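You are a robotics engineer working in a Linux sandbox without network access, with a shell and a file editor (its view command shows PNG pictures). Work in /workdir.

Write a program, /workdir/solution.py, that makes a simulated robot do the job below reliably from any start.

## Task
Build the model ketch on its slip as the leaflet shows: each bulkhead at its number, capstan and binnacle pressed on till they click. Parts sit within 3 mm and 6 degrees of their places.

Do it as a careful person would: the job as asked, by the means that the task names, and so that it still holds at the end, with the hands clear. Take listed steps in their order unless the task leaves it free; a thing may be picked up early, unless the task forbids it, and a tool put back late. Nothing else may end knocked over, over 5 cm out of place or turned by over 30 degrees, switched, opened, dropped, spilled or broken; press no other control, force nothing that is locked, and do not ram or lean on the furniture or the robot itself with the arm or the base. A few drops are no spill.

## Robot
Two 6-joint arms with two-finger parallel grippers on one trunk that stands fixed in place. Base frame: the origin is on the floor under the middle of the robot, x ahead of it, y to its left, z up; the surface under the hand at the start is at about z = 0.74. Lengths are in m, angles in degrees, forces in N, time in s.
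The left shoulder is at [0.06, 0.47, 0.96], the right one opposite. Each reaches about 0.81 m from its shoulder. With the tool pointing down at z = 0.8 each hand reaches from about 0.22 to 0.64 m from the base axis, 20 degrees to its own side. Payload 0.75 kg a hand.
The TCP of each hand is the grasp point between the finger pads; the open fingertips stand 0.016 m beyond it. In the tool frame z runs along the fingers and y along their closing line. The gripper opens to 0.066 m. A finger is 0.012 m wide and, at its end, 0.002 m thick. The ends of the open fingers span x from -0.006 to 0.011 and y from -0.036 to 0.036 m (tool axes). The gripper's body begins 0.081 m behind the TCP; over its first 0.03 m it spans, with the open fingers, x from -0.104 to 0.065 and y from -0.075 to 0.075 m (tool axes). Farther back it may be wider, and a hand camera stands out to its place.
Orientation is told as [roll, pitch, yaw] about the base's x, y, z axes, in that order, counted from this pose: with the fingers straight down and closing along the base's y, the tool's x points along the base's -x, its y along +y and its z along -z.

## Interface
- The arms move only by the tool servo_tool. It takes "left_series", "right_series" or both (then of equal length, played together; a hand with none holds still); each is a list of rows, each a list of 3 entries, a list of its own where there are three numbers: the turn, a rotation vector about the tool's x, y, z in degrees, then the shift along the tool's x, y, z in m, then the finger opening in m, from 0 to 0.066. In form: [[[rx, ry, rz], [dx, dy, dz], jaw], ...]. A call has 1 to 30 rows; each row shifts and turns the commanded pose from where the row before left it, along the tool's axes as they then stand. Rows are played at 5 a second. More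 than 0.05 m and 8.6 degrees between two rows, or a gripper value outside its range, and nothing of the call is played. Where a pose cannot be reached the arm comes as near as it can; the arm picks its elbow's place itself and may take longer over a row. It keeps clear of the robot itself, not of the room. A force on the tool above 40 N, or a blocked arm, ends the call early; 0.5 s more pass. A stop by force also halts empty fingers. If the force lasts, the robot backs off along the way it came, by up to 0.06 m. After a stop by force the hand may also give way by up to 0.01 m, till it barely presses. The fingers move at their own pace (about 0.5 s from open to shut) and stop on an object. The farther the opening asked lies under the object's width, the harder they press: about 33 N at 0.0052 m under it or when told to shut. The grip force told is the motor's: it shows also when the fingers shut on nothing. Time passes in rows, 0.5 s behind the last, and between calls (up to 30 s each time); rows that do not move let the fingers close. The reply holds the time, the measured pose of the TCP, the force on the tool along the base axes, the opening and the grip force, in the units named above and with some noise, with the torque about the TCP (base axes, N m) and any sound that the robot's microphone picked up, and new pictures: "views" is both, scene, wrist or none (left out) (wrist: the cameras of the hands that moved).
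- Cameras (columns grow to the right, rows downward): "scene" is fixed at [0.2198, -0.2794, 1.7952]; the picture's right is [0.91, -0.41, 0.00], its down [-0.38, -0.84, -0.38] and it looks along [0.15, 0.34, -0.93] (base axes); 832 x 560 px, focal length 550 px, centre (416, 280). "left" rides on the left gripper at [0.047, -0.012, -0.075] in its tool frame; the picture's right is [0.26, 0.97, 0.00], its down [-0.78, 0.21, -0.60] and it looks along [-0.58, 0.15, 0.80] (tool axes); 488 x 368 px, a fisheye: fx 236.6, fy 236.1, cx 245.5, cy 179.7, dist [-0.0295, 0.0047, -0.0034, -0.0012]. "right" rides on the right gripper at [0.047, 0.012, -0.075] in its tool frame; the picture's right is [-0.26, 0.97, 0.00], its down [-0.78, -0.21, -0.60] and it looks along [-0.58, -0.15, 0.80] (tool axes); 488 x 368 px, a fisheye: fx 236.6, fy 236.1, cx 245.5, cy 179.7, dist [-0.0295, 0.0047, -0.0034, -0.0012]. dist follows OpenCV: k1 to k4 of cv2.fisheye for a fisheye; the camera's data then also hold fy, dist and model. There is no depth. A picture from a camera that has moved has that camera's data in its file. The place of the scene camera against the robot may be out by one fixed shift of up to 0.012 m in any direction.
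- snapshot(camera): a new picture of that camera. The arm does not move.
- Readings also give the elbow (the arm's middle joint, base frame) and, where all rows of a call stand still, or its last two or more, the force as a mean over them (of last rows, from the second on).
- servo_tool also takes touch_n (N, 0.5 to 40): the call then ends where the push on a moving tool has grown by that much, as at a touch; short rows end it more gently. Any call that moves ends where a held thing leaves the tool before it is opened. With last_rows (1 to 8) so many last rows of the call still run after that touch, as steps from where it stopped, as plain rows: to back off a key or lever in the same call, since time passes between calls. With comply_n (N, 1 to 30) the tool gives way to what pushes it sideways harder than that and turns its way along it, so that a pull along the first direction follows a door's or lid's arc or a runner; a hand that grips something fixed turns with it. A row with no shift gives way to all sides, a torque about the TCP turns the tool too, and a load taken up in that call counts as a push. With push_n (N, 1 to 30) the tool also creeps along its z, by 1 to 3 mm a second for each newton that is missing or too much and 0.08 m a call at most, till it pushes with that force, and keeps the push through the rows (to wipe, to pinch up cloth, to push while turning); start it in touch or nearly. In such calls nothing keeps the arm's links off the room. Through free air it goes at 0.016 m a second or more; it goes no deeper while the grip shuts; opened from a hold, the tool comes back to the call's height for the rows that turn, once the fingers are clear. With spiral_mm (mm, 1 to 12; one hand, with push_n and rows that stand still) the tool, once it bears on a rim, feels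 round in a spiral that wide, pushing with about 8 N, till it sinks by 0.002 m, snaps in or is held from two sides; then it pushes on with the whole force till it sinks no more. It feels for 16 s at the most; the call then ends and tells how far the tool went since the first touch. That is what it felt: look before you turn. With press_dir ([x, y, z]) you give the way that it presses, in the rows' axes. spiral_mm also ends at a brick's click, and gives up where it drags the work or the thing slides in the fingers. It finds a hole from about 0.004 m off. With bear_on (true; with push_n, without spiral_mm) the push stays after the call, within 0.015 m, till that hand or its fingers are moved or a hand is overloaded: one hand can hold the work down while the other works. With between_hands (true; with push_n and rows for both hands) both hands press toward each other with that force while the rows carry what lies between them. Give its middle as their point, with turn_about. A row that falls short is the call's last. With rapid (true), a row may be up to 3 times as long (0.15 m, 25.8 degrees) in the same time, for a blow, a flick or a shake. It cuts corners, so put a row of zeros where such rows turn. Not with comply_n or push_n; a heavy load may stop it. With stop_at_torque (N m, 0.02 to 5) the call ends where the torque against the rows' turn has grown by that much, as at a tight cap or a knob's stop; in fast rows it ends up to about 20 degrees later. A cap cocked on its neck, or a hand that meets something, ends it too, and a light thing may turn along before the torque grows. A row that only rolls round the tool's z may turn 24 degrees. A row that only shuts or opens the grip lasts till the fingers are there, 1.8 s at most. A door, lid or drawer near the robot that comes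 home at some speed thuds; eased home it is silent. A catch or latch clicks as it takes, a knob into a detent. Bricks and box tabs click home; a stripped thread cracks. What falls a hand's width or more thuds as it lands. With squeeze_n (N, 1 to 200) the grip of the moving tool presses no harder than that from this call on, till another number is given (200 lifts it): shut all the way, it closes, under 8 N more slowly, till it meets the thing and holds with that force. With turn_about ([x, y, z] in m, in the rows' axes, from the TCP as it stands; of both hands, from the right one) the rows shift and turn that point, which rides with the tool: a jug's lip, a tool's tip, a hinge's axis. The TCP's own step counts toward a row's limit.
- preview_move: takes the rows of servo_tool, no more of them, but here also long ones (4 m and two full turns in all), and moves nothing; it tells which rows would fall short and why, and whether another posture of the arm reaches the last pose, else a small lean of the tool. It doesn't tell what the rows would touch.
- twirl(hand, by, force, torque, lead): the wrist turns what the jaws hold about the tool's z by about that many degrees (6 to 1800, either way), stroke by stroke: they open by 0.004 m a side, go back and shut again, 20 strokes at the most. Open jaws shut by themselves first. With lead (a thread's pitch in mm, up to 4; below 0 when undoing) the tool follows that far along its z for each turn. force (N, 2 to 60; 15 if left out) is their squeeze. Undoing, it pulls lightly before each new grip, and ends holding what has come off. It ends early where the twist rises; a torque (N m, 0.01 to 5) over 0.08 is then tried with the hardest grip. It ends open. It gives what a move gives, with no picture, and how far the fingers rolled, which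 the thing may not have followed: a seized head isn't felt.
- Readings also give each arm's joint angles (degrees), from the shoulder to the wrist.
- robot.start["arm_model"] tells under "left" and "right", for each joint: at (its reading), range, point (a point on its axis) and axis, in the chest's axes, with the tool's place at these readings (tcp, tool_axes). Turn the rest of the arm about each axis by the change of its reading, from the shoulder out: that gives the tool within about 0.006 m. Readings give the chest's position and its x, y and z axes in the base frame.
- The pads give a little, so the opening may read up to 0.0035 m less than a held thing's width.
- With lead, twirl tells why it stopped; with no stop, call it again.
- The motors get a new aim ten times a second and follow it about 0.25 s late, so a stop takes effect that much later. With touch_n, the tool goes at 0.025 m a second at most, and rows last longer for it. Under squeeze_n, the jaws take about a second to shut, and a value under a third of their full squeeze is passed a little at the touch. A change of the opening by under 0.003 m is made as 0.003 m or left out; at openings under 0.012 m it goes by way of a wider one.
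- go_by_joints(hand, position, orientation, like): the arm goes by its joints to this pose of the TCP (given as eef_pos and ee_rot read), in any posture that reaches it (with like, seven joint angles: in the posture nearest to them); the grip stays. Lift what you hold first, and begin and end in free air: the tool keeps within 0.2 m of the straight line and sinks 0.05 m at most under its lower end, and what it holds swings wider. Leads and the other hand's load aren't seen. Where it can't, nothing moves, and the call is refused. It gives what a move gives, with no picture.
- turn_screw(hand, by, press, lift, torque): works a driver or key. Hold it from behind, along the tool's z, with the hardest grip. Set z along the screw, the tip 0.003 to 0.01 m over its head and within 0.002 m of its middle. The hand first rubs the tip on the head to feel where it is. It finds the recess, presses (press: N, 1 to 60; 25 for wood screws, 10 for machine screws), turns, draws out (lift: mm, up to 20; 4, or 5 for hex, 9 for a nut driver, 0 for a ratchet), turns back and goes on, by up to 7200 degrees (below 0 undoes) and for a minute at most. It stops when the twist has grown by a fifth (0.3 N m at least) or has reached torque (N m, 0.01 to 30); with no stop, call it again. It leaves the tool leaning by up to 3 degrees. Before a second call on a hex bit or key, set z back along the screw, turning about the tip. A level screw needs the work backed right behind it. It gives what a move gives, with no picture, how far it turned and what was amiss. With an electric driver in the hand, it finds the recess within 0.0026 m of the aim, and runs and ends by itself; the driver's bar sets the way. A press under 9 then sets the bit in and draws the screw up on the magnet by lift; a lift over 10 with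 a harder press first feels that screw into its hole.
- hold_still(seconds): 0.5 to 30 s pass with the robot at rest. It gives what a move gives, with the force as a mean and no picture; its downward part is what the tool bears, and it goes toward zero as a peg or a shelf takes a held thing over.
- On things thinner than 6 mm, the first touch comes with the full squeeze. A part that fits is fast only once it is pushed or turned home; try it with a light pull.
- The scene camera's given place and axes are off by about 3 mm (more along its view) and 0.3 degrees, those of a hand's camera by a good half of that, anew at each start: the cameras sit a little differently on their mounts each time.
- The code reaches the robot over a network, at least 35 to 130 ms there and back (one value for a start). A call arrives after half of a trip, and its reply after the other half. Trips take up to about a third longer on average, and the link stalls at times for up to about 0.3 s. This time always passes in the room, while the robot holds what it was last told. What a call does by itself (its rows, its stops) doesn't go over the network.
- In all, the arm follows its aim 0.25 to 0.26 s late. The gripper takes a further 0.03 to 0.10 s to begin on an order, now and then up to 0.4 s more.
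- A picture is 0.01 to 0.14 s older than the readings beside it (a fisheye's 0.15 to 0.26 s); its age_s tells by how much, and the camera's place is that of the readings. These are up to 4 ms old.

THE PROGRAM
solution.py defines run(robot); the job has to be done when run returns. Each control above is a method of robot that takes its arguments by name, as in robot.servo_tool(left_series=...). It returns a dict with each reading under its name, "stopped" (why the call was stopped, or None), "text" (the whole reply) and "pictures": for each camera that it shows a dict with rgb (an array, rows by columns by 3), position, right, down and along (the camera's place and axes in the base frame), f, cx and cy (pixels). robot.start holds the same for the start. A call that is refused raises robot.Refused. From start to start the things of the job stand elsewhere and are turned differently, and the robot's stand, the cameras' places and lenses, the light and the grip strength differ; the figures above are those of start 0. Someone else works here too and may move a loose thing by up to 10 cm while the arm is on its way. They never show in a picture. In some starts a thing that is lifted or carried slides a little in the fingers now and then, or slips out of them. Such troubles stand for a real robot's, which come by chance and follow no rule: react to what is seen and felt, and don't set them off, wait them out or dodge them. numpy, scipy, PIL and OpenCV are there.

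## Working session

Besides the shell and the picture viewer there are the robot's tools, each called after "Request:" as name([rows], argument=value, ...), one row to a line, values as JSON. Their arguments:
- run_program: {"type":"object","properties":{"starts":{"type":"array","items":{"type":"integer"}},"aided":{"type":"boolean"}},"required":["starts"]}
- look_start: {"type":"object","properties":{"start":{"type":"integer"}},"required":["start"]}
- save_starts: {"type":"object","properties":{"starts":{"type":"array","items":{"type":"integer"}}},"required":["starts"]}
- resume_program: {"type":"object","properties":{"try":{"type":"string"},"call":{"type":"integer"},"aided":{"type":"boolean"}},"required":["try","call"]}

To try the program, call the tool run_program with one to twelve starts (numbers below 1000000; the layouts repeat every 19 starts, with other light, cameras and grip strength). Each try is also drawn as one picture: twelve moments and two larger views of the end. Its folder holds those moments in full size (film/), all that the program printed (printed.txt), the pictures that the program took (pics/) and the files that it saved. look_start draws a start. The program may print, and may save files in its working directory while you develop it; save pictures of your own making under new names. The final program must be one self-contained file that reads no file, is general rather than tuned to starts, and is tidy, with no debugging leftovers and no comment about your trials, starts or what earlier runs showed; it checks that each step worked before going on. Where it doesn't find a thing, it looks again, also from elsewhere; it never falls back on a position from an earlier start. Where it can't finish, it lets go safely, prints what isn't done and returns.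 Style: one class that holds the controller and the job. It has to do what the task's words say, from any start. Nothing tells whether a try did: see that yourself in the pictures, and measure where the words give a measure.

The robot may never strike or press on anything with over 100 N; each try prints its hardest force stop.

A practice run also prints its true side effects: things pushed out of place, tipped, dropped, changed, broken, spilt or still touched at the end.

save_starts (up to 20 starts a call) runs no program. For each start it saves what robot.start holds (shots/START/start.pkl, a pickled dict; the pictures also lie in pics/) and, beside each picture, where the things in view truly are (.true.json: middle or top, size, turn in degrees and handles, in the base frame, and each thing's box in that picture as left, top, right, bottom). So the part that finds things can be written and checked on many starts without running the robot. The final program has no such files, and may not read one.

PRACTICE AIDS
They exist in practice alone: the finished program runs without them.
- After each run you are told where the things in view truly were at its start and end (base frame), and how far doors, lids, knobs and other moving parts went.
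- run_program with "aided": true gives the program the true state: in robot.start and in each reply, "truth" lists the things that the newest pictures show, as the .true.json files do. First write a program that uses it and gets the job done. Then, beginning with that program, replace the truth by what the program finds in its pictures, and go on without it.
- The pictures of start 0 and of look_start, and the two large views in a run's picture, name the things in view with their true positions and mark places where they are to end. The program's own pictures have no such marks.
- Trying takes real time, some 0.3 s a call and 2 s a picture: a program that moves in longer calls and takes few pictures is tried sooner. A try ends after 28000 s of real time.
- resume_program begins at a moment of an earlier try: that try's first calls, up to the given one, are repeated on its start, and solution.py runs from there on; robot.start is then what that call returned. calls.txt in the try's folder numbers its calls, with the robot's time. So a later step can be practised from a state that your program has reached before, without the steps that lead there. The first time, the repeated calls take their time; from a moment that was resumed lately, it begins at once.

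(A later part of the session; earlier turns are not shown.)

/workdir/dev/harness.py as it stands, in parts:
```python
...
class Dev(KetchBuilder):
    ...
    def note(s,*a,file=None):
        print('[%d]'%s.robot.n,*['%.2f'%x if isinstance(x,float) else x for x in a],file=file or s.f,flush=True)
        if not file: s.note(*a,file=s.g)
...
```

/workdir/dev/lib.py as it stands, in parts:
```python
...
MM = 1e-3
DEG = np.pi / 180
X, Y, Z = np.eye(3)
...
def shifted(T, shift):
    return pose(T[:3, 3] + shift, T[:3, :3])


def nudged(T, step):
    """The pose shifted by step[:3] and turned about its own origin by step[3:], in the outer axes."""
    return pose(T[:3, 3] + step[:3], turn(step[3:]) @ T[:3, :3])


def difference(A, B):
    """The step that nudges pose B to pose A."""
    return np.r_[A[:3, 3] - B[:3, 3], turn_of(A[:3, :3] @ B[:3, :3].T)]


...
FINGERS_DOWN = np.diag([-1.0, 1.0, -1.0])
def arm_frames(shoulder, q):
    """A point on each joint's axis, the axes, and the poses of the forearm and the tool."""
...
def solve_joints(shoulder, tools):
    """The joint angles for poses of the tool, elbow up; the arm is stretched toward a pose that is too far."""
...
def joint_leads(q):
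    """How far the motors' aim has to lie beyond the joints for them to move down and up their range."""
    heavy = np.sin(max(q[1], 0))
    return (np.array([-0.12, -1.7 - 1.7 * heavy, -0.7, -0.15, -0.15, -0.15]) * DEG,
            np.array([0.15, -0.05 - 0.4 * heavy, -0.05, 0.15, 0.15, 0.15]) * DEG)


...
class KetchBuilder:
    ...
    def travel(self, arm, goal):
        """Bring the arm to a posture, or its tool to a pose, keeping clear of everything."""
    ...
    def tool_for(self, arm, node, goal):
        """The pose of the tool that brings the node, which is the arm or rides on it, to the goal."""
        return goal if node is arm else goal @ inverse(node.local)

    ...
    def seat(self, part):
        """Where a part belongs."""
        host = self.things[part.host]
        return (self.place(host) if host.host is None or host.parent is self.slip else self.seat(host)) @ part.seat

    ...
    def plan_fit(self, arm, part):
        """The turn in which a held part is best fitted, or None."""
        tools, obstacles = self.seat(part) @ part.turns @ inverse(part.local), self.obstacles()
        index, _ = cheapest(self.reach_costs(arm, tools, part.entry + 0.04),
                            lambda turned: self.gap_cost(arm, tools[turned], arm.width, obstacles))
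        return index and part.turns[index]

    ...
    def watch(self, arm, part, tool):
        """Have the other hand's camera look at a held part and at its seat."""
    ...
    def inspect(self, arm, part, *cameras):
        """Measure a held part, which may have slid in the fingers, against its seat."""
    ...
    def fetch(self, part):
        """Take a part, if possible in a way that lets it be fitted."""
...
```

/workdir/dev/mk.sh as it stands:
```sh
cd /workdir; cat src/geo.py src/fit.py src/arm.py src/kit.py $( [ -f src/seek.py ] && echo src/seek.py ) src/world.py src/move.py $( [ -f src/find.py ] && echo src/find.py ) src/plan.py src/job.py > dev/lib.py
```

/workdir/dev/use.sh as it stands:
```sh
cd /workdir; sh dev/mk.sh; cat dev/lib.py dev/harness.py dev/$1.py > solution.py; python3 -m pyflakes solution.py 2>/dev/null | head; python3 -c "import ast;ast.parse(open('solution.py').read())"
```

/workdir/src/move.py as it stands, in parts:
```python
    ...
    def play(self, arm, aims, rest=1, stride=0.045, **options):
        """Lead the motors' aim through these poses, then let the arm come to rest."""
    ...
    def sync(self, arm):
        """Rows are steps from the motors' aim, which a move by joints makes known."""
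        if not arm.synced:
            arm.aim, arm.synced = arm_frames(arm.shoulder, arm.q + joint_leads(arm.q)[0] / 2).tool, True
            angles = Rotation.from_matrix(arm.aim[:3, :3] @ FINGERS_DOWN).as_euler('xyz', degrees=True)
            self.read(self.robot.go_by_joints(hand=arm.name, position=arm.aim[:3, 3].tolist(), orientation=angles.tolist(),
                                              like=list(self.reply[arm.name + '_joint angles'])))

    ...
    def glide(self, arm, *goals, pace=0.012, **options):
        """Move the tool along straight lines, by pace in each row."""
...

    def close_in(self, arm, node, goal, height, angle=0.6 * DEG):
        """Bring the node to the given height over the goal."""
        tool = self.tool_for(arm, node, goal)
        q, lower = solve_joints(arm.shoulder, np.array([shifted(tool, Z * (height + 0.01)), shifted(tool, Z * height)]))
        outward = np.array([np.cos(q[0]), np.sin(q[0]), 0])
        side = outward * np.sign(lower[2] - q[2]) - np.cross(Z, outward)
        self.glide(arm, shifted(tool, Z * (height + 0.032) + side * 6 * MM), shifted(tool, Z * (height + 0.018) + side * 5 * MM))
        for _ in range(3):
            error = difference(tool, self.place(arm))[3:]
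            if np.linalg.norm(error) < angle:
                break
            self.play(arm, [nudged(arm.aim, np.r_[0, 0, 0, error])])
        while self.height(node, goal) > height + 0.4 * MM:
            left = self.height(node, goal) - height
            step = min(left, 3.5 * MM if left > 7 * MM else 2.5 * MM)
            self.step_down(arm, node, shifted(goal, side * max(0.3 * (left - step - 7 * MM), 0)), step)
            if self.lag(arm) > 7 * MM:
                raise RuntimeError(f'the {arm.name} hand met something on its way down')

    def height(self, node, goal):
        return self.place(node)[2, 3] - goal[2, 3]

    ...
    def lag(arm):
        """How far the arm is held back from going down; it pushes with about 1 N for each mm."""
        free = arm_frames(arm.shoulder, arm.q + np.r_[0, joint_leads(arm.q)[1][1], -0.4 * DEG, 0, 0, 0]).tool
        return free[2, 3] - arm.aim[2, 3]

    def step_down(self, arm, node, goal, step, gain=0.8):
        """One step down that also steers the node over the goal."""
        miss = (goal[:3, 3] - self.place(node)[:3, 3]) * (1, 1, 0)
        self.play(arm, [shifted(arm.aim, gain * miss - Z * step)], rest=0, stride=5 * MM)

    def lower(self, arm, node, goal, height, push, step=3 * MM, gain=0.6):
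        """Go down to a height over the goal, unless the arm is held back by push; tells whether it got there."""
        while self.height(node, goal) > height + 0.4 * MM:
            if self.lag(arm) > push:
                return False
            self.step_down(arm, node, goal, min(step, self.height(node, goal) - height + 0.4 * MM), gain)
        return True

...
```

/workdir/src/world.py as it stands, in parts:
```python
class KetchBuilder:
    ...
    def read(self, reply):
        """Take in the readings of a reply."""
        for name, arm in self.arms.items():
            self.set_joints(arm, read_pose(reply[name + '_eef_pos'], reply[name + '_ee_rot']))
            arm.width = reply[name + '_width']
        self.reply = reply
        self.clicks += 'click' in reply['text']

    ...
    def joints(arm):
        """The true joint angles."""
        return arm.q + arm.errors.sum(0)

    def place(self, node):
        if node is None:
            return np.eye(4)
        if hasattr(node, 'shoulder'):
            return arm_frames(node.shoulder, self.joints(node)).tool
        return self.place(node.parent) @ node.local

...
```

View /workdir/runs/017_start0/film.png

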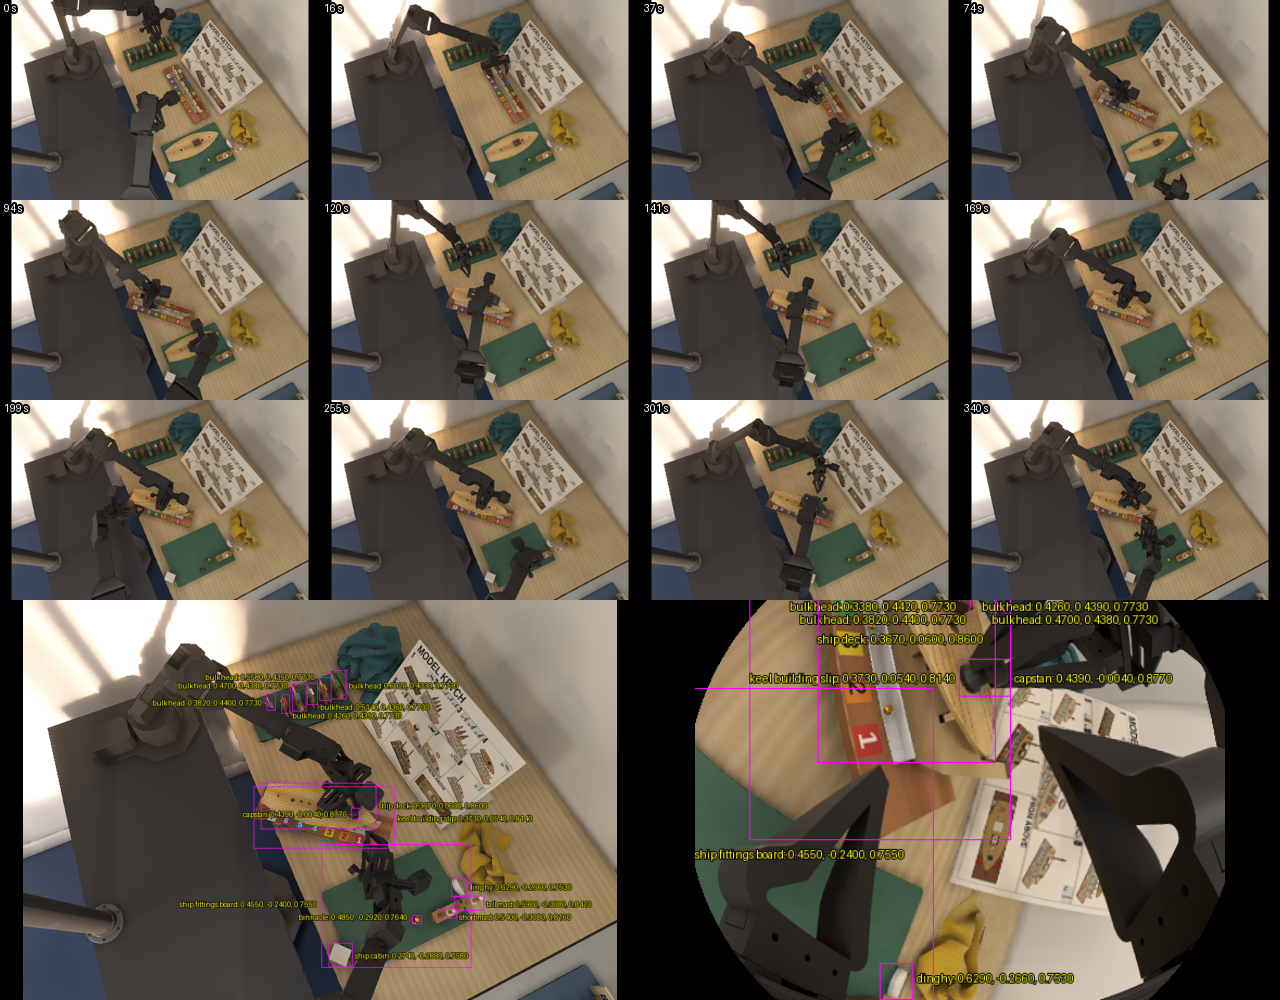

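```bash
cd /workdir && awk '/\[32\]/,/\[86\]/' runs/017_start0/steps.txt | cut -c1-170 | head -120
```

```text
[32]    see left board 0.72/99 ok 4.5mm 0.4deg
[32]    see left slip 0.71/411 ok 2.4mm 0.9deg
[32] plan_carry deck -> [[right 0 43] 1.78] 0.1s
[32] take right deck 0 43
[32] travel right (0.476 -0.193 0.824 y-91 t12)
[35]    see right board 0.96/67 ok 1.0mm 0.1deg
[35]    see right deck 0.88/238 ok 1.0mm 0.6deg
[37]       step [-0.44  0.07 11.65] [-0.14 -0.18  0.13] lag 1.2 F [-1.3, -0.1, 4.0] w 52.1
[38]       step [-0.    0.41  9.08] [-0.07 -0.39  0.18] lag 2.6 F [2.5, 2.5, 4.3] w 52.1
[39]       step [-0.04  0.06  4.41] [-0.08 -0.3   0.18] lag 1.9 F [1.1, 1.6, 4.0] w 52.1
[40]       step [-0.    0.13  0.94] [-0.09 -0.31  0.17] lag 2.4 F [2.4, 1.1, 4.0] w 52.1
[41]       step [ 0.22  0.01 -0.45] [-0.1  -0.31  0.16] lag 2.3 F [2.8, 1.3, 2.8] w 52.1
[43] plan_fit right deck -> (0.000 0.000 0.000 y0 t0) 0.0s
[43] fit right deck (0.000 0.000 0.000 y0 t0)
[43] travel right (0.385 0.046 0.902 y-133 t12)
[43] travel left arr
[45] travel left arr
[46] inspect right deck left right
[48]    see left slip 0.70/374 ok 0.6mm 0.3deg
[48]    see right slip 0.78/76 ok 4.3mm 0.5deg
[48]    see left deck 0.74/135 ok 0.3mm 0.9deg
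[48]    see right deck 0.64/206 ok 1.2mm 0.7deg
[48] plan_fit right deck -> (0.000 0.000 0.000 y0 t0) 0.0s
[48] close_in right deck (0.375 0.061 0.825 y-43 t0) 0.02
[50]       step [ 1.06 -0.65 31.74] [-0.17  0.09 -0.3 ] lag -29.2 F [16.6, 25.0, -1.7] w 36.9
[51]       step [ 0.31 -0.09 28.23] [-0.18  0.09 -0.34] lag -29.2 F [16.0, 25.8, -0.1] w 36.9
[52]       step [ 0.35 -1.21 24.14] [-0.18  0.09 -0.39] lag -29.9 F [15.8, 24.4, -1.0] w 36.9
[53]       step [-0.81 -0.38 24.33] [-0.12  0.02 -0.49] lag -27.2 F [9.4, 13.5, -2.1] w 36.9
[54]       step [-0.58  0.17 24.8 ] [ 0.09 -0.06 -0.38] lag -24.3 F [5.8, 9.0, -1.9] w 36.9
[55]       step [ 0.    1.17 23.97] [ 0.37 -0.22 -0.39] lag -22.6 F [13.5, 20.7, -0.3] w 36.9
[56]       step [ 0.02  1.04 21.68] [ 0.37 -0.22 -0.4 ] lag -22.4 F [11.9, 19.3, 0.7] w 36.9
[57]       step [-0.79  0.01 17.13] [ 0.23 -0.22 -0.35] lag -24.8 F [12.0, 20.9, -0.2] w 36.9
[57] inspect right deck left
[58]    see left slip 0.72/258 ok 0.3mm 0.1deg
[58]    see left deck 0.74/154 ok 0.3mm 0.1deg
[59]       step [-1.06 -0.57 16.73] [ 0.36 -0.25 -0.22] lag -23.0 F [6.2, 11.4, -1.5] w 36.9
[60]       step [-0.85 -0.32 17.08] [ 0.51 -0.26 -0.2 ] lag -20.2 F [-0.7, -1.1, -3.2] w 36.9
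[61]       step [-0.18  0.54 17.4 ] [ 0.64 -0.41 -0.21] lag -17.4 F [-1.2, -0.2, -1.7] w 36.9
[62]       step [ 0.39  0.89 17.71] [ 0.78 -0.56 -0.21] lag -14.6 F [4.4, 6.8, -0.1] w 36.9
[63]       step [ 1.08  1.98 17.29] [ 1.05 -0.71 -0.21] lag -12.5 F [7.7, 14.1, 0.8] w 36.9
[64]       step [ 0.33  0.77 14.74] [ 1.18 -0.72 -0.33] lag -12.7 F [9.5, 19.2, 5.1] w 36.9
[65]       step [ 0.39  0.8  14.64] [ 1.25 -0.79 -0.44] lag -10.3 F [9.3, 18.4, 6.8] w 36.9
[66]       step [ 0.66  0.86 12.99] [ 1.38 -0.8  -0.64] lag -9.5 F [8.6, 13.8, 5.3] w 36.9
[67]       step [ 0.93  0.73 10.11] [ 1.66 -0.82 -0.73] lag -10.1 F [10.3, 18.3, 4.5] w 37.2
[68]       step [0.9  0.14 7.47] [ 1.86 -0.92 -0.75] lag -8.3 F [10.5, 17.8, 5.4] w 37.2
[69]       step [1.14 0.37 7.48] [ 1.93 -0.99 -0.76] lag -6.4 F [9.2, 14.3, 6.2] w 37.2
[70]       step [1.31 0.39 7.4 ] [ 2.06 -1.14 -0.77] lag -4.6 F [8.9, 16.7, 8.8] w 37.2
[71]       step [1.35 0.4  7.4 ] [ 2.13 -1.21 -0.78] lag -2.9 F [9.4, 16.9, 7.9] w 37.2
[72]       step [1.33 0.43 7.45] [ 2.2  -1.15 -0.76] lag -1.1 F [7.8, 14.5, 10.1] w 37.2
[73]       step [1.33 0.43 7.45] [ 2.2  -1.15 -0.76] lag 0.8 F [0.5, 2.9, 7.9] w 37.2
[74]       step [1.46 0.54 7.46] [ 2.27 -1.22 -0.76] lag 2.6 F [1.0, 5.0, 10.8] w 37.2
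[75]       step [1.57 0.65 7.46] [ 2.27 -1.23 -0.76] lag 4.5 F [2.6, 6.3, 13.7] w 37.2
[76]       step [1.57 0.57 7.38] [ 2.47 -1.45 -0.78] lag 6.3 F [4.9, 8.7, 15.0] w 37.2
[77]       step [1.55 0.7  7.43] [ 2.54 -1.39 -0.77] lag 8.0 F [3.3, 7.1, 16.1] w 37.2
[78]       step [1.69 1.12 7.34] [ 2.61 -1.46 -0.77] lag 9.8 F [2.6, 6.0, 17.2] w 37.2
[79]       step [2.16 1.67 7.56] [ 2.74 -1.61 -0.77] lag 11.7 F [2.3, 3.9, 18.0] w 37.2
[79] push_home right deck deck (0.375 0.061 0.825 y-43 t0)
[79] let_go right slip
[80] withdraw right
[82] check_seat deck (0.000 0.000 0.000 y0 t0) left right
[84]    see left slip 0.64/205 ok 0.2mm 0.1deg
[84]    see right slip 0.67/73 ok 0.7mm 0.1deg
[84]    see left deck 0.32/176 BAD 3.2mm 1.1deg
[84]    see right deck 0.43/235 BAD 5.9mm 2.7deg
[84]    see left deck 0.79/175 ok 1.5mm 9.5deg
[84]    see right deck 0.73/222 ok 0.3mm 0.4deg
[84] plan_carry deck -> [[left 0 1] 0.89] 0.2s
[84] plan_stand slip list -> None 0.5s
[84] plan_carry deck -> [[left 0 1] 0.89] 0.2s
[84] take left deck 0 1
[84] travel left (0.392 0.050 0.909 y136 t7)
[84] travel right arr
[87]    see left slip 0.80/25 ok 0.9mm 0.2deg
[87]    see left deck 0.68/221 ok 1.6mm 0.5deg
[89]       step [-1.58 -0.58 12.69] [-0.21 -0.11 -0.08] lag 2.4 F [1.3, -2.1, 4.7] w 43.7
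[90]       step [-0.82 -0.18  8.7 ] [-0.28 -0.18 -0.2 ] lag 2.5 F [2.2, -3.0, 5.0] w 43.7
[91]       step [-2.23  1.55  1.73] [ 0.46  0.51 -0.2 ] lag -0.6 F [-5.3, 5.8, 1.7] w 43.7
[92]       step [-0.44  0.34 -0.87] [ 0.46  0.51 -0.2 ] lag -1.0 F [-11.6, 12.8, -0.6] w 43.7
[94] plan_fit left deck -> (0.000 0.000 0.000 y0 t0) 0.0s
[94] fit left deck (0.000 0.000 0.000 y0 t0)
[94] travel left (0.387 0.049 0.903 y137 t1)
[95] travel right arr
[96] inspect left deck right left
[98]    see right slip 0.74/277 ok 2.8mm 0.1deg
[98]    see left slip 0.00/0 BAD 0.0mm 0.0deg
[98]    see right deck 0.76/181 ok 2.5mm 0.5deg
[98]    see left deck 0.63/215 ok 1.1mm 0.5deg
[98] plan_fit left deck -> (0.000 0.000 0.000 y0 t0) 0.0s
[98] close_in left deck (0.375 0.061 0.825 y-43 t0) 0.02
[100]       step [-0.03 -0.91 33.51] [ 0.23  0.1  -0.  ] lag 1.2 F [0.4, -0.7, 3.6] w 29.1
[101]       step [ 0.24 -0.99 29.01] [0.23 0.11 0.07] lag 0.2 F [1.9, -3.9, 4.3] w 29.1
[102]       step [-0.72 -0.45 22.89] [0.43 0.21 0.04] lag -2.5 F [4.5, -4.0, 2.9] w 29.1
[103]       step [ 0.19 -0.33 22.02] [0.23 0.12 0.03] lag -0.8 F [1.9, -3.7, 3.1] w 29.1
[104]       step [-0.56  0.66 19.39] [0.43 0.21 0.01] lag -1.0 F [2.4, -5.3, 2.8] w 29.1
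[104] inspect left deck right
[105]    see right slip 0.73/225 ok 0.2mm 0.1deg
[105]    see right deck 0.62/180 ok 0.7mm 0.3deg
[106]       step [ 0.18  0.3  19.52] [0.37 0.31 0.02] lag 1.1 F [0.3, -2.0, 3.9] w 29.1
[107]       step [ 1.39  0.48 17.39] [0.31 0.24 0.01] lag 1.5 F [2.1, -2.8, 3.2] w 29.1
[108]       step [ 1.31  0.55 15.36] [ 0.24  0.16 -0.01] lag 2.0 F [2.8, -4.1, 6.6] w 29.1
[109]       step [ 1.22  0.3  15.03] [0.17 0.08 0.08] lag 4.2 F [8.4, -9.2, 12.7] w 29.1
[110]       step [ 1.25  0.27 14.9 ] [0.11 0.01 0.08] lag 6.6 F [7.7, -7.7, 14.8] w 29.1
[111]       step [ 1.25  0.27 14.9 ] [0.11 0.01 0.08] lag 9.1 F [4.1, -4.6, 16.6] w 29.1
[112] inspect left deck right left
[114]    see right slip 0.72/196 ok 0.1mm 0.1deg
[114]    see left slip 0.00/0 BAD 0.0mm 0.0deg
[114]    see right deck 0.63/182 ok 1.0mm 0.6deg
[114]    see left deck 0.58/214 ok 0.5mm 0.3deg
[114] plan_fit left deck -> (0.000 0.000 0.000 y0 t0) 0.0s
[114] close_in left deck (0.375 0.062 0.825 y-42 t0) 0.02
[116]       step [-1.99  0.43 27.1 ] [ 0.61  0.69 -0.23] lag -5.4 F [5.1, -7.5, 1.5] w 29.1
[117]       step [-1.18  0.01 22.3 ] [ 0.61  0.7  -0.16] lag -6.8 F [4.7, -7.2, 0.7] w 29.1
[118]       step [-0.66 -0.12 22.07] [ 0.55  0.63 -0.17] lag -4.4 F [-1.0, 1.2, 1.4] w 29.1
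[119]       step [ 0.99 -0.34 22.07] [ 0.28  0.47 -0.17] lag -1.8 F [-1.4, 1.9, 1.8] w 29.1
[120]       step [ 1.44 -0.39 20.41] [ 0.15  0.32 -0.19] lag -0.9 F [2.6, -3.8, 3.5] w 29.1
[121]       step [ 0.65  0.79 16.87] [ 0.28  0.48 -0.21] lag -3.6 F [4.6, -5.2, 2.8] w 29.1
[121] inspect left deck right left
[123]    see right slip 0.71/150 ok 0.3mm 0.1deg
[123]    see left slip 0.00/0 BAD 0.0mm 0.0deg
[123]    see right deck 0.64/170 ok 1.2mm 0.1deg
```

```bash
cd /workdir && awk '/\[158\] == /,/\[203\]/' runs/017_start0/steps.txt | cut -c1-150 | head -70; head -5 runs/017_start0/calls.txt | cut -c1-200; grep -n go_by runs/017_start0/calls.txt | cut -c1-200
```

```text
[158] == checkpoint capstan
[158] plan_carry capstan -> [[right 8 6] 1.45] 1.6s
[158] take right capstan 8 6
[158] travel right (0.439 -0.320 0.824 y-90 t15)
[160]    see right board 0.86/188 ok 0.9mm 0.3deg
[160]    see right capstan 0.86/61 ok 0.4mm 0.0deg
[162]       step [ 1.19  0.43 14.59] [-0.03 -0.15 -0.23] lag 3.8 F [2.4, 0.7, 4.5] w 36.0
[163]       step [ 0.58 -0.01 10.24] [-0.04 -0.16 -0.15] lag 3.4 F [2.6, 0.4, 4.6] w 36.0
[164]       step [-0.83 -0.54  5.88] [-0.05 -0.07 -0.3 ] lag 3.0 F [3.9, 1.2, 4.7] w 36.0
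[165]       step [-0.94 -0.87  1.72] [-0.05 -0.08 -0.22] lag 2.8 F [1.2, 1.6, 3.7] w 36.0
[166]       step [-0.94 -0.49 -1.25] [-0.06 -0.08 -0.13] lag 1.9 F [0.1, -1.0, 3.8] w 36.0
[168] plan_fit right capstan -> (0.000 0.000 0.000 y-113 t0) 0.0s
[168] fit right capstan (0.000 0.000 0.000 y-113 t0)
[168] travel right (0.442 -0.004 0.901 y24 t15)
[168] travel left arr
[170] travel left arr
[171] inspect right capstan left right
[173]    see left slip 0.66/176 ok 1.9mm 0.2deg
[173]    see right slip 0.79/82 ok 1.1mm 0.2deg
[173]    see left capstan 0.71/29 ok 1.2mm 0.3deg
[173]    see right capstan 0.81/94 ok 0.3mm 1.3deg
[173] plan_fit right capstan -> (0.000 0.000 0.000 y-113 t0) 0.0s
[173] close_in right capstan (0.444 -0.002 0.829 y-155 t0) 0.02
[175]       step [ 0.72 -2.04 22.42] [-0.35  0.43 -0.25] lag -5.7 F [6.4, 8.1, 2.9] w 21.1
[176]       step [ 1.1  -0.31 19.92] [-0.36  0.44 -0.27] lag -5.7 F [6.3, 8.3, 2.8] w 21.1
[177]       step [-0.12  0.17 18.41] [-0.36  0.45 -0.28] lag -4.7 F [7.1, 6.9, 2.9] w 21.1
[178]       step [-0.86 -0.61 14.7 ] [-0.48  0.51 -0.22] lag -5.9 F [7.0, 8.3, 3.0] w 21.1
[178] inspect right capstan left
[179]    see left slip 0.66/170 ok 0.3mm 0.2deg
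[179]    see left capstan 0.85/29 ok 0.4mm 0.0deg
[180]       step [-0.62 -0.11 14.9 ] [-0.36  0.36 -0.05] lag -3.6 F [0.6, -1.1, 2.3] w 21.1
[181]       step [-0.15  0.75 14.62] [-0.2   0.21 -0.03] lag -1.4 F [1.3, 3.1, 2.9] w 21.1
[182]       step [-0.02  0.78 12.74] [-0.07  0.15 -0.02] lag -0.8 F [3.1, 5.7, 2.9] w 21.1
[183]       step [ 0.01  0.91 11.76] [ 0.05  0.08 -0.01] lag 0.7 F [3.3, 3.7, 4.2] w 21.1
[184]       step [-0.29  0.45  9.65] [-0.04  0.05  0.05] lag 1.1 F [3.7, 5.7, 3.9] w 21.1
[185]       step [-0.09  0.69  9.37] [0.06 0.08 0.08] lag 3.3 F [0.6, -0.3, 5.5] w 21.1
[186]       step [-0.06  0.5   5.9 ] [0.18 0.02 0.08] lag 2.3 F [1.9, 3.4, 3.8] w 21.1
[186] push_home right capstan capstan (0.444 -0.002 0.829 y-156 t0)
[187]       step [-0.26  0.25  2.88] [ 0.09 -0.01 -0.06] lag 3.3 F [2.8, 2.5, 4.5] w 21.1
[188]       step [0.31 0.6  2.71] [ 0.25 -0.17 -0.05] lag 7.1 F [-1.7, -2.2, 9.5] w 21.1
[189]       step [1.02 1.46 2.63] [ 0.44 -0.41 -0.03] lag 11.0 F [2.8, 5.9, 15.8] w 20.8
[190]       step [2.06 2.23 2.36] [ 0.67 -0.76 -0.02] lag 14.8 F [-3.3, -3.7, 14.3] w 20.8
[191]       step [2.3  2.23 1.87] [ 0.7  -0.85  0.08] lag 18.3 F [-2.7, -3.5, 15.6] w 20.8
[192] REPLY servo_tool None ['heard: snap']
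[192]       step [3.01 2.95 0.68] [ 0.81 -1.13  0.06] lag 21.1 F [-1.8, -1.3, 17.6] w 20.8
[193]       step [4.18 4.4  1.16] [ 1.25 -1.51  0.23] lag 25.5 F [-0.7, -0.2, 20.6] w 20.8
[194]       step [ 5.88  3.66 -2.64] [ 1.22 -1.72 -0.02] lag 25.7 F [-1.2, -1.1, 18.2] w 18.0
[195]       step [ 6.45  4.12 -2.71] [ 1.39 -1.88  0.1 ] lag 29.6 F [-0.1, 0.5, 22.5] w 18.0
[196]       step [ 7.46  4.88 -2.48] [ 1.58 -2.13  0.12] lag 33.8 F [1.1, 3.1, 27.9] w 18.0
[197]       step [ 8.7   5.99 -2.22] [ 1.9  -2.45  0.27] lag 38.1 F [1.3, 2.7, 30.4] w 18.0
[197] let_go right slip
[198] withdraw right
[200] check_seat capstan (0.000 0.000 0.000 y-113 t0) left right
[202]    see left slip 0.66/172 ok 1.0mm 0.5deg
[202]    see right slip 0.71/75 ok 0.1mm 0.0deg
[202]    see left capstan 0.66/86 ok 0.9mm 0.2deg
[202]    see right capstan 0.91/63 ok 0.2mm 0.1deg
[202] plan_carry capstan -> [[left 11 15] 1.52] 2.0s
[202] take left capstan 11 15
[202] travel left (0.443 -0.001 0.905 y91 t28)
[202] travel right arr
[205]    see left slip 0.70/60 ok 1.4mm 0.1deg
[205]    see left capstan 0.76/116 ok 0.3mm 0.2deg
[207]       step [-0.62  0.6  12.15] [ 0.03 -0.14 -0.21] lag 2.0 F [1.9, -1.9, 4.5] w 36.0
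[208]       step [-0.68  0.7   6.77] [ 0.11  0.05 -0.22] lag 0.6 F [-1.0, 1.8, 3.2] w 36.0
[209]       step [-1.62  1.22 -0.3 ] [ 0.47  0.51 -0.07] lag -2.5 F [-8.1, 8.1, 2.1] w 36.0
[211] plan_fit left capstan -> (0.000 0.000 0.000 y158 t0) 0.0s
[211] fit left capstan (0.000 0.000 0.000 y158 t0)
[211] travel left (0.440 -0.001 0.902 y114 t27)
[212] travel right arr
1 1.0 s go_by_joints
2 4.0 s servo_tool
3 4.8 s go_by_joints
4 9.7 s servo_tool
5 9.7 s snapshot
1:1 1.0 s go_by_joints
3:3 4.8 s go_by_joints
```

```bash
cd /workdir && sed -i "s/self.clicks += 'click' in reply\['text'\]/self.clicks += 'snap' in reply['text'] or 'click' in reply['text']/" src/world.py && cat > dev/m4.py <<'EOF'
RESUME='/workdir/runs/017_start0/cp_capstan.pkl'
def gbj(d,arm,qaim):
    T=arm_frames(arm.shoulder,qaim).tool; t=d.reply['time_s']
    ang=Rotation.from_matrix(T[:3,:3]@FINGERS_DOWN).as_euler('xyz',degrees=True)
    d.read(d.robot.go_by_joints(hand=arm.name,position=T[:3,3].tolist(),orientation=ang.tolist(),like=list(d.reply[arm.name+'_joint angles'])))
    arm.aim=T; return d.reply['time_s']-t
def main(d):
    L=d.arms['left']; R=d.arms['right']; t=d.things; p=t['capstan']; d.read(d.robot.start)
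    d.fetch(p); turned=d.plan_fit(R,p); goal=d.seat(p)@turned; tool=d.tool_for(R,p,goal)
    d.travel(R,shifted(tool,Z*.04)); d.note('q',R.q/DEG)
    rng=np.random.default_rng(0); qa=solve_joints(R.shoulder,R.aim)
    for k in range(8):
        tg=nudged(shifted(tool,Z*(.034-.002*k)),np.r_[rng.normal(size=2)*1.5*MM,0,rng.normal(size=3)*.5*DEG])
        qg=solve_joints(R.shoulder,tg)
        for it in range(3):
            dq=qg-d.joints(R); lo,hi=joint_leads(R.q); q0=R.q
            move=np.abs(dq)>.02*DEG
            qa=np.where(move,R.q+dq+np.where(dq>0,hi,lo),qa)
            try: dt=gbj(d,R,qa)
            except d.robot.Refused as e: d.note('refused',e); return
            e=difference(d.place(R),tg)
            d.note(k,it,'want',dq/DEG,'did',(R.q-q0)/DEG,'lead',(qa-R.q)/DEG,'err',e[:3]/MM,e[3:]/DEG,'dt %.1f'%dt)
EOF
sh dev/use.sh m4
```

```text
(no output)
```

Request:
resume_program(try="017_start0", call=158, aided=true)

```text
start 0: the program ran to its end; ended at 296 s after 36 calls; force stops 0; side effects: ship capstan is still touched; picture: runs/018_start0/film.png
truly, at the start (base frame, m): keel building slip middle [0.552, 0.097, 0.791], turned -87.0 degrees; bulkhead middle [0.426, 0.439, 0.773], turned -2.0 degrees; bulkhead middle [0.558, 0.435, 0.773], turned -2.0 degrees; bulkhead middle [0.338, 0.442, 0.773], turned -2.0 degrees; bulkhead middle [0.602, 0.433, 0.773], turned -2.0 degrees; bulkhead middle [0.47, 0.438, 0.773], turned -2.0 degrees; bulkhead middle [0.382, 0.44, 0.773], turned -2.0 degrees; bulkhead middle [0.514, 0.436, 0.773], turned -2.0 degrees; ship deck middle [0.453, -0.192, 0.76], turned 0.0 degrees; ship cabin middle [0.274, -0.288, 0.758], turned -47.0 degrees; dinghy middle [0.629, -0.266, 0.753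], turned -90.0 degrees; short mast middle [0.54, -0.308, 0.816], turned -90.0 degrees; tall mast middle [0.59, -0.308, 0.841], turned -90.0 degrees; capstan middle [0.437, -0.324, 0.761], turned -90.0 degrees; binnacle middle [0.485, -0.292, 0.764], turned -90.0 degrees; bulkhead board middle [0.47, 0.438, 0.75], turned -92.0 degrees
truly, at the end (base frame, m): keel building slip middle [0.373, 0.061, 0.791], turned -43.0 degrees; bulkhead middle [0.426, 0.439, 0.773], turned -2.0 degrees; bulkhead middle [0.558, 0.435, 0.773], turned -2.0 degrees; bulkhead middle [0.338, 0.442, 0.773], turned -2.0 degrees; bulkhead middle [0.602, 0.433, 0.773], turned -2.0 degrees; bulkhead middle [0.47, 0.438, 0.773], turned -2.0 degrees; bulkhead middle [0.382, 0.44, 0.773], turned -2.0 degrees; bulkhead middle [0.514, 0.436, 0.773], turned -2.0 degrees; ship deck middle [0.372, 0.062, 0.838], turned -43.0 degrees; ship cabin middle [0.274, -0.288, 0.758], turned -47.0 degrees; dinghy middle [0.629, -0.266, 0.753], turned -90.0 degrees; short mast middle [0.54, -0.308, 0.816], turned -90.0 degrees; tall mast middle [0.59, -0.308, 0.841], turned -90.0 degrees; capstan middle [0.444, -0.009, 0.862], turned 25.0 degrees; binnacle middle [0.485, -0.292, 0.764], turned -90.0 degrees; ship fittings board middle [0.455, -0.24, 0.755], turned -90.0 degrees
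```

```bash
cd /workdir && cat runs/018_start0/log.txt | cut -c1-260 | sed 's/  */ /g'
```

```text
[158] plan_carry capstan -> [[right 8 6] 1.45] 1.5s
[170] q [ 52.99 46.77 50.27 -9.22 71.27 -145.5 ]
[171] 0 0 want [-0.05 0.13 0.69 0.04 -1.07 0.29] did [-0.02 0.14 0.64 0.1 -1.1 0.46] lead [-0.15 -0.35 0. 0.09 -0.12 -0.02] err [-0.25 0.59 0.24] [ 0.14 0.03 -0.13] dt 0.8
[172] 0 1 want [-0.03 -0.01 0.05 -0.06 0.03 -0.17] did [-0. -0.01 0.21 -0.07 0.21 -0.05] lead [-0.15 -0.34 -0.2 -0.15 -0.03 -0.26] err [-0.97 -0.8 -1. ] [-0.24 0.21 -0.1 ] dt 0.8
[173] 0 2 want [-0.03 0. -0.15 0. -0.18 -0.11] did [-0.02 -0.03 0.09 -0.01 -0.3 -0.1 ] lead [-0.13 -0.31 -0.94 -0.14 -0.03 -0.16] err [-0.36 -0.42 -0.98] [-0.08 0.05 0.01] dt 0.8
[174] 1 0 want [ 0.21 0.38 -0.42 -0.4 -0.33 0.71] did [ 0.03 0.49 -0.46 -0.09 -0.09 0.17] lead [ 0.33 -0.45 -0.66 -0.46 -0.39 0.7 ] err [ 0.2 -1.27 -1.27] [-0.2 0.36 0.28] dt 0.8
[175] 1 1 want [ 0.18 -0.11 0.04 -0.31 -0.24 0.55] did [ 0.15 0.06 -0.11 -0.32 -0.22 0.44] lead [ 0.18 -3.12 0.1 -0.14 -0.17 0.26] err [ 0.48 0.02 -0.89] [-0.07 0. 0.07] dt 0.8
[176] 1 2 want [ 0.03 -0.17 0.15 0.01 -0.02 0.11] did [ 0.01 -0.03 -0. 0. 0.03 0. ] lead [ 0.17 -3.09 0.1 -0.14 -0.21 0.26] err [ 0.38 0.02 -0.59] [-0.07 0. 0.07] dt 0.8
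[177] 2 0 want [ 0.3 0.64 -1.07 -0.77 1.88 0.23] did [ 0.23 0.62 -1.01 -0.72 1.87 0.28] lead [ 0.22 -0.33 -0.76 -0.2 0.16 0.1 ] err [ 0.3 -0.5 -0.22] [ 0.02 0.07 -0.12] dt 0.9
[178] 2 1 want [ 0.07 0.02 -0.06 -0.05 0.01 -0.05] did [ 0.09 0.06 -0.06 -0.08 0.06 0.01] lead [ 0.13 -0.38 -0.7 -0.12 0.1 -0.21] err [-0.21 -0.1 -0.43] [-0.07 0.04 -0.04] dt 0.8
[179] 2 2 want [-0.02 -0.04 0. 0.03 -0.05 -0.06] did [ 0. 0.16 -0.84 0.33 0.45 -0.41] lead [ 0.13 -3.17 0.14 -0.15 -0.65 0.19] err [-0.08 1.83 2.33] [0.2 0.12 0.25] dt 0.8
[180] 3 0 want [-0.46 -1.07 2.88 0.87 -2.49 -1.19] did [-0.34 -0.88 2.53 0.78 -2.12 -1. ] lead [-0.24 -3.16 0.3 0.24 -0.52 -0.34] err [-0.69 0.5 -0.22] [-0.19 0.07 -0.1 ] dt 0.8
[181] 3 1 want [-0.12 -0.19 0.35 0.09 -0.37 -0.19] did [ 0. -0.05 0.05 -0. -0. 0. ] lead [-0.24 -3.09 0.24 0.24 -0.52 -0.35] err [-0.79 0.4 -0.02] [-0.19 0.07 -0.1 ] dt 0.8
[182] 3 2 want [-0.12 -0.14 0.29 0.09 -0.37 -0.2 ] did [ 0. -0.09 0.15 -0.06 -0.14 0.04] lead [-0.24 -3. 0.09 0.31 -0.37 -0.38] err [-0.7 0.29 0.18] [-0.15 -0.02 -0.11] dt 0.8
[183] 4 0 want [ 0.03 0.97 -1.4 -0. 0.44 -0.06] did [-0.01 0.81 -1.04 0.23 0.44 -0.32] lead [ 0.19 -0.19 -1.06 0.07 0.15 0.11] err [-1.07 -0.84 -0.6 ] [-0.08 0.28 0.18] dt 0.9
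[184] 4 1 want [ 0.04 0.16 -0.36 -0.23 0. 0.26] did [ 0.01 0.27 -0.37 -0.09 0.16 0.03] lead [ 0.17 -0.46 -0.69 -0.3 -0.01 0.38] err [-0.56 -0.42 -1.31] [-0.17 0.25 0.16] dt 0.8
[185] 4 2 want [ 0.02 -0.11 0.01 -0.15 -0.16 0.23] did [ 0.02 0.01 -0.05 -0.11 -0.24 0.16] lead [ 0.15 -3.09 -0.64 -0.19 -0.06 0.22] err [ 0.14 0.37 -0.89] [0.02 0.01 0.08] dt 0.8
[186] 5 0 want [-0.06 -0.78 1.73 -0.59 -1.02 0.6 ] did [-0.03 -0.55 1.39 -0.3 -0.78 0.31] lead [-0.15 -3.2 0.3 -0.43 -0.39 0.45] err [-0.73 0.97 -0.64] [0. 0.26 0.24] dt 0.8
[187] 5 1 want [-0.03 -0.23 0.35 -0.28 -0.24 0.3 ] did [-0.02 -0.17 0.29 -0.17 -0.26 0.26] lead [-0.13 -3.02 0.01 -0.27 -0.13 0.19] err [-0.24 0.45 -0.35] [0.07 0.08 0.03] dt 0.8
[188] 5 2 want [-0.01 -0.06 0.06 -0.12 0.02 0.04] did [-0.02 0.01 -0.02 0.01 0.01 -0.03] lead [-0.11 -3.03 0.03 -0.27 -0.14 0.22] err [-0.04 0.36 -0.34] [0.07 0.08 0.03] dt 0.8
[189] 6 0 want [-0.02 -0.09 0.45 0.53 -0.36 -0.03] did [0.04 0. 0.01 0.48 0.04 0.06] lead [-0.15 -3.05 0.39 0.19 -0.55 -0.23] err [-0.06 0.56 1.31] [-0.05 -0. -0.07] dt 0.8
[190] 6 1 want [-0.06 -0.1 0.44 0.04 -0.4 -0.08] did [-0.03 -0.07 0.07 0.09 -0.06 -0.06] lead [-0.15 -2.98 0.32 0.1 -0.49 -0.17] err [-0.06 0.56 1.63] [ 0.04 0.03 -0.04] dt 0.8
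[191] 6 2 want [-0.03 -0.03 0.37 -0.05 -0.34 -0.02] did [-0.03 -0.01 0.23 -0.11 -0.28 -0.15] lead [-0.12 -2.97 0.09 -0.09 -0.2 -0.02] err [0.44 0.14 0.62] [-0.01 -0.11 0.12] dt 0.8
[192] 7 0 want [-0.29 0.26 -0.02 0.4 -0.23 -0.88] did [-0.16 0.5 -0.41 0.36 -0.11 -0.85] lead [-0.26 -0.59 -0.32 0.19 -0.27 -0.18] err [-0.46 1.52 -0.32] [-0. -0.04 0.1 ] dt 0.9
[193] 7 1 want [-0.14 -0.24 0.38 0.04 -0.12 -0.03] did [-0.12 -0.02 0.22 0.18 -0.2 -0.25] lead [-0.14 -3.18 0.11 0.01 -0.07 0.07] err [-0.14 0.91 -1.29] [0.06 0.07 0.22] dt 0.8
[194] 7 2 want [-0.02 -0.22 0.16 -0.14 0.08 0.22] did [ 0.01 -0.29 0.4 -0.31 -0.04 0.44] lead [-0.15 -2.89 -0.29 0.02 0.27 -0.07] err [-0.17 -0.5 -0.54] [-0.09 -0.07 -0.13] dt 0.8
[194] calls 194 pictures 1 sim 296 real 57 cpu 3
```

```bash
cd /workdir && python3 - <<'EOF'
import re
s=open('src/move.py').read()
a=s.index("    def close_in("); b=s.index("    def height(")
s=s[:a]+'''    def drifts(self, arm):
        """The outward direction, and how far the wrist goes that way for its descent when only the shoulder, or only
        the elbow, bends."""
        q = self.joints(arm)
        points, outward = arm_frames(arm.shoulder, q).points, np.array([np.cos(q[0]), np.sin(q[0]), 0])
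        return outward, *[(points[4] - point)[2] / ((points[4] - point) @ outward) for point in points[1:3]]

    def close_in(self, arm, node, goal, height, angle=0.6 * DEG):
        """Bring the node to the given height over the goal."""
        tool = self.tool_for(arm, node, goal)
        outward, shoulder, elbow = self.drifts(arm)
        slope = -outward * (max((shoulder + elbow) / 2, -0.3) if shoulder > 0.03 else 0.3) - 0.3 * np.cross(Z, outward)
        self.glide(arm, shifted(tool, Z * (height + 0.034) + slope * 0.027), shifted(tool, Z * (height + 0.02) + slope * 0.014))
        for _ in range(3):
            error = difference(tool, self.place(arm))[3:]
            if np.linalg.norm(error) < angle:
                break
            self.play(arm, [nudged(arm.aim, np.r_[0, 0, 0, error])])
        while self.height(node, goal) > height + 0.4 * MM:
            left = self.height(node, goal) - height
            step = min(left, 3.5 * MM if left > 7 * MM else 2.5 * MM)
            self.step_down(arm, node, shifted(goal, slope * max(left - step - 4 * MM, 0)), step)
            if self.lag(arm) > 7 * MM:
                raise RuntimeError(f'the {arm.name} hand met something on its way down')

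'''+s[b:]
s=s.replace('''        miss = (goal[:3, 3] - self.place(node)[:3, 3]) * (1, 1, 0)
        self.play(arm, [shifted(arm.aim, gain * miss - Z * step)], rest=0, stride=5 * MM)''','''        miss = gain * (goal[:3, 3] - self.place(node)[:3, 3]) * (1, 1, 0)
        outward, _, elbow = self.drifts(arm)
        miss += outward * max(min(elbow, 0) * step - miss @ outward, 0)
        self.play(arm, [shifted(arm.aim, miss - Z * step)], rest=0, stride=5 * MM)''')
open('src/move.py','w').write(s)
EOF
cat > dev/m4.py <<'EOF'
RESUME='/workdir/runs/017_start0/cp_capstan.pkl'
def st(d,R,p,goal,tag):
    e=difference(d.place(p),goal); d.note(tag,e[:3]/MM,e[3:]/DEG,'lag %.1f'%(d.lag(R)/MM),d.reply['right_wrist_force'],'t %.1f'%d.reply['time_s'])
def main(d):
    L=d.arms['left']; R=d.arms['right']; t=d.things; p=t['capstan']; d.read(d.robot.start)
    d.fetch(p); turned=d.plan_fit(R,p); goal=d.seat(p)@turned; tool=d.tool_for(R,p,goal)
    d.travel(R,shifted(tool,Z*.045)); d.watch(R,p,tool)
    for k in range(8):
        d.inspect(R,p,L.camera); goal=d.seat(p)@turned; a=k*np.pi/2+.9
        g=shifted(goal,np.array([np.cos(a),np.sin(a),0])*2.7*MM)
        d.close_in(R,p,g,p.entry+3.5*MM); st(d,R,p,g,'in')
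        ok=d.lower(R,p,g,p.entry-5*MM,4.5*MM,2*MM); st(d,R,p,goal,'touch %s'%ok)
        if k<4:
            dn=(-Z@R.aim[:3,:3]).tolist()
            d.read(d.robot.servo_tool(right_series=[[[0,0,0],[0,0,0],0]]*3,push_n=6,spiral_mm=4,press_dir=dn)); st(d,R,p,goal,'spiral')
            R.synced=False; d.sync(R)
        else:
            for rad in (2.5,4,5.5):
                c=R.aim; ang=np.arange(1,13)*np.pi/3
                d.play(R,[shifted(c,np.array([np.cos(x),np.sin(x),0])*rad*MM) for x in ang]+[c],rest=0); st(d,R,p,goal,'wiggle')
                if d.lower(R,p,g,p.entry-5*MM,4.5*MM,2*MM,0): st(d,R,p,goal,'IN'); break
        d.glide(R,shifted(d.place(R),Z*.01),shifted(d.place(R),Z*.03))
EOF
sh dev/use.sh m4
```

```text
(no output)
```

Request:
resume_program(try="017_start0", call=158, aided=true)

```text
start 0: the program ran to its end; ended at 348 s after 61 calls; force stops 0; side effects: ship capstan is still touched; picture: runs/019_start0/film.png
truly, at the start (base frame, m): keel building slip middle [0.552, 0.097, 0.791], turned -87.0 degrees; bulkhead middle [0.426, 0.439, 0.773], turned -2.0 degrees; bulkhead middle [0.558, 0.435, 0.773], turned -2.0 degrees; bulkhead middle [0.338, 0.442, 0.773], turned -2.0 degrees; bulkhead middle [0.602, 0.433, 0.773], turned -2.0 degrees; bulkhead middle [0.47, 0.438, 0.773], turned -2.0 degrees; bulkhead middle [0.382, 0.44, 0.773], turned -2.0 degrees; bulkhead middle [0.514, 0.436, 0.773], turned -2.0 degrees; ship deck middle [0.453, -0.192, 0.76], turned 0.0 degrees; ship cabin middle [0.274, -0.288, 0.758], turned -47.0 degrees; dinghy middle [0.629, -0.266, 0.753], turned -90.0 degrees; short mast middle [0.54, -0.308, 0.816], turned -90.0 degrees; tall mast middle [0.59, -0.308, 0.841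], turned -90.0 degrees; capstan middle [0.437, -0.324, 0.761], turned -90.0 degrees; binnacle middle [0.485, -0.292, 0.764], turned -90.0 degrees; bulkhead board middle [0.47, 0.438, 0.75], turned -92.0 degrees
truly, at the end (base frame, m): keel building slip middle [0.374, 0.061, 0.791], turned -43.0 degrees; bulkhead middle [0.426, 0.439, 0.773], turned -2.0 degrees; bulkhead middle [0.558, 0.435, 0.773], turned -2.0 degrees; bulkhead middle [0.338, 0.442, 0.773], turned -2.0 degrees; bulkhead middle [0.602, 0.433, 0.773], turned -2.0 degrees; bulkhead middle [0.47, 0.438, 0.773], turned -2.0 degrees; bulkhead middle [0.382, 0.44, 0.773], turned -2.0 degrees; ship deck middle [0.372, 0.063, 0.838], turned -43.0 degrees; ship cabin middle [0.274, -0.288, 0.758], turned -47.0 degrees; dinghy middle [0.629, -0.266, 0.753], turned -90.0 degrees; short mast middle [0.54, -0.308, 0.816], turned -90.0 degrees; tall mast middle [0.59, -0.308, 0.841], turned -90.0 degrees; capstan middle [0.437, -0.01, 0.879], turned 43.0 degrees; binnacle middle [0.485, -0.292, 0.764], turned -90.0 degrees; ketch leaflet middle [0.745, 0.111, 0.873], turned -84.0 degrees; ship fittings board middle [0.455, -0.24, 0.755], turned -90.0 degrees
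```

```bash
cd /workdir && cat runs/019_start0/log.txt | cut -c1-400 | sed 's/  */ /g'
```

```text
[158] plan_carry capstan -> [[right 8 6] 1.45] 1.5s
[179] in [-0.08 -0.26 14.16] [-0.54 0.23 0.05] lag -2.3 [-13.1, -19.1, -1.1] t 288.9
[184] touch False [ 3.43 3.79 12.62] [-0.15 -0.27 0.17] lag 6.1 [-1.0, -2.3, 8.6] t 292.9
[185] REPLY servo_tool stopped in row 3 (right hand): it sank and bears again, or is held from two sides; the commanded pose is now the measured one ['the right tool went since the first touch: [0.0029, 0.0003, -0.007]', 'stopped in row 3 (right hand): it sank and bears again, or is held from two sides; the commanded pose is now the measured one']
[185] spiral [6.85 4.19 5.48] [ 0.5 -1.5 -0.29] lag -1.1 [-3.2, -5.0, -1.3] t 302.9
[195] in [-1.25 -1. 14.52] [-0.32 0.28 -0.24] lag -0.0 [-7.9, -11.1, 2.7] t 312.9
[198] touch False [-1.38 2.07 14.35] [-0.05 -0.16 -0.13] lag 5.8 [-13.6, -16.5, 6.0] t 315.3
[199] REPLY servo_tool stopped in row 3 (right hand): it sank and bears again, or is held from two sides; the commanded pose is now the measured one ['the right tool went since the first touch: [-0.006, -0.0015, -0.0119]', 'stopped in row 3 (right hand): it sank and bears again, or is held from two sides; the commanded pose is now the measured one']
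[199] spiral [-6.02 1.31 1.84] [ 0.07 -0.52 -0.24] lag -6.7 [-2.2, -3.5, 0.6] t 323.1
[209] in [-0.58 -0.8 14.3 ] [-0.57 0.32 0.03] lag -2.2 [-13.7, -18.3, -1.1] t 333.1
[215] touch False [ 0.69 -0.71 9.34] [-0.15 -0.28 0.12] lag 4.8 [3.0, 3.9, 9.9] t 337.9
[216] REPLY servo_tool stopped in row 3 (right hand): it sank and bears again, or is held from two sides; the commanded pose is now the measured one ['the right tool went since the first touch: [-0.0003, -0.0014, -0.0056]', 'stopped in row 3 (right hand): it sank and bears again, or is held from two sides; the commanded pose is now the measured one']
[216] spiral [ 0.26 -2.38 3.43] [-0.05 -0.56 0.06] lag -1.1 [-3.1, -4.4, -0.4] t 345.4
[219] Traceback (most recent call last):
 File "solution.py", line 1811, in run
 try: main(d)
 ~~~~^^^
 File "solution.py", line 1822, in main
 d.inspect(R,p,L.camera); goal=d.seat(p)@turned; a=k*np.pi/2+.9
 ~~~~~~~~~^^^^^^^^^^^^^^
 File "solution.py", line 1802, in f
 r=getattr(KetchBuilder,name)(s,*a,**k)
 File "solution.py", line 1592, in inspect
 raise RuntimeError(f'the {part.name} does not show in the hand')
RuntimeError: the capstan does not show in the hand

[219] calls 219 pictures 5 sim 348 real 163 cpu 5
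```

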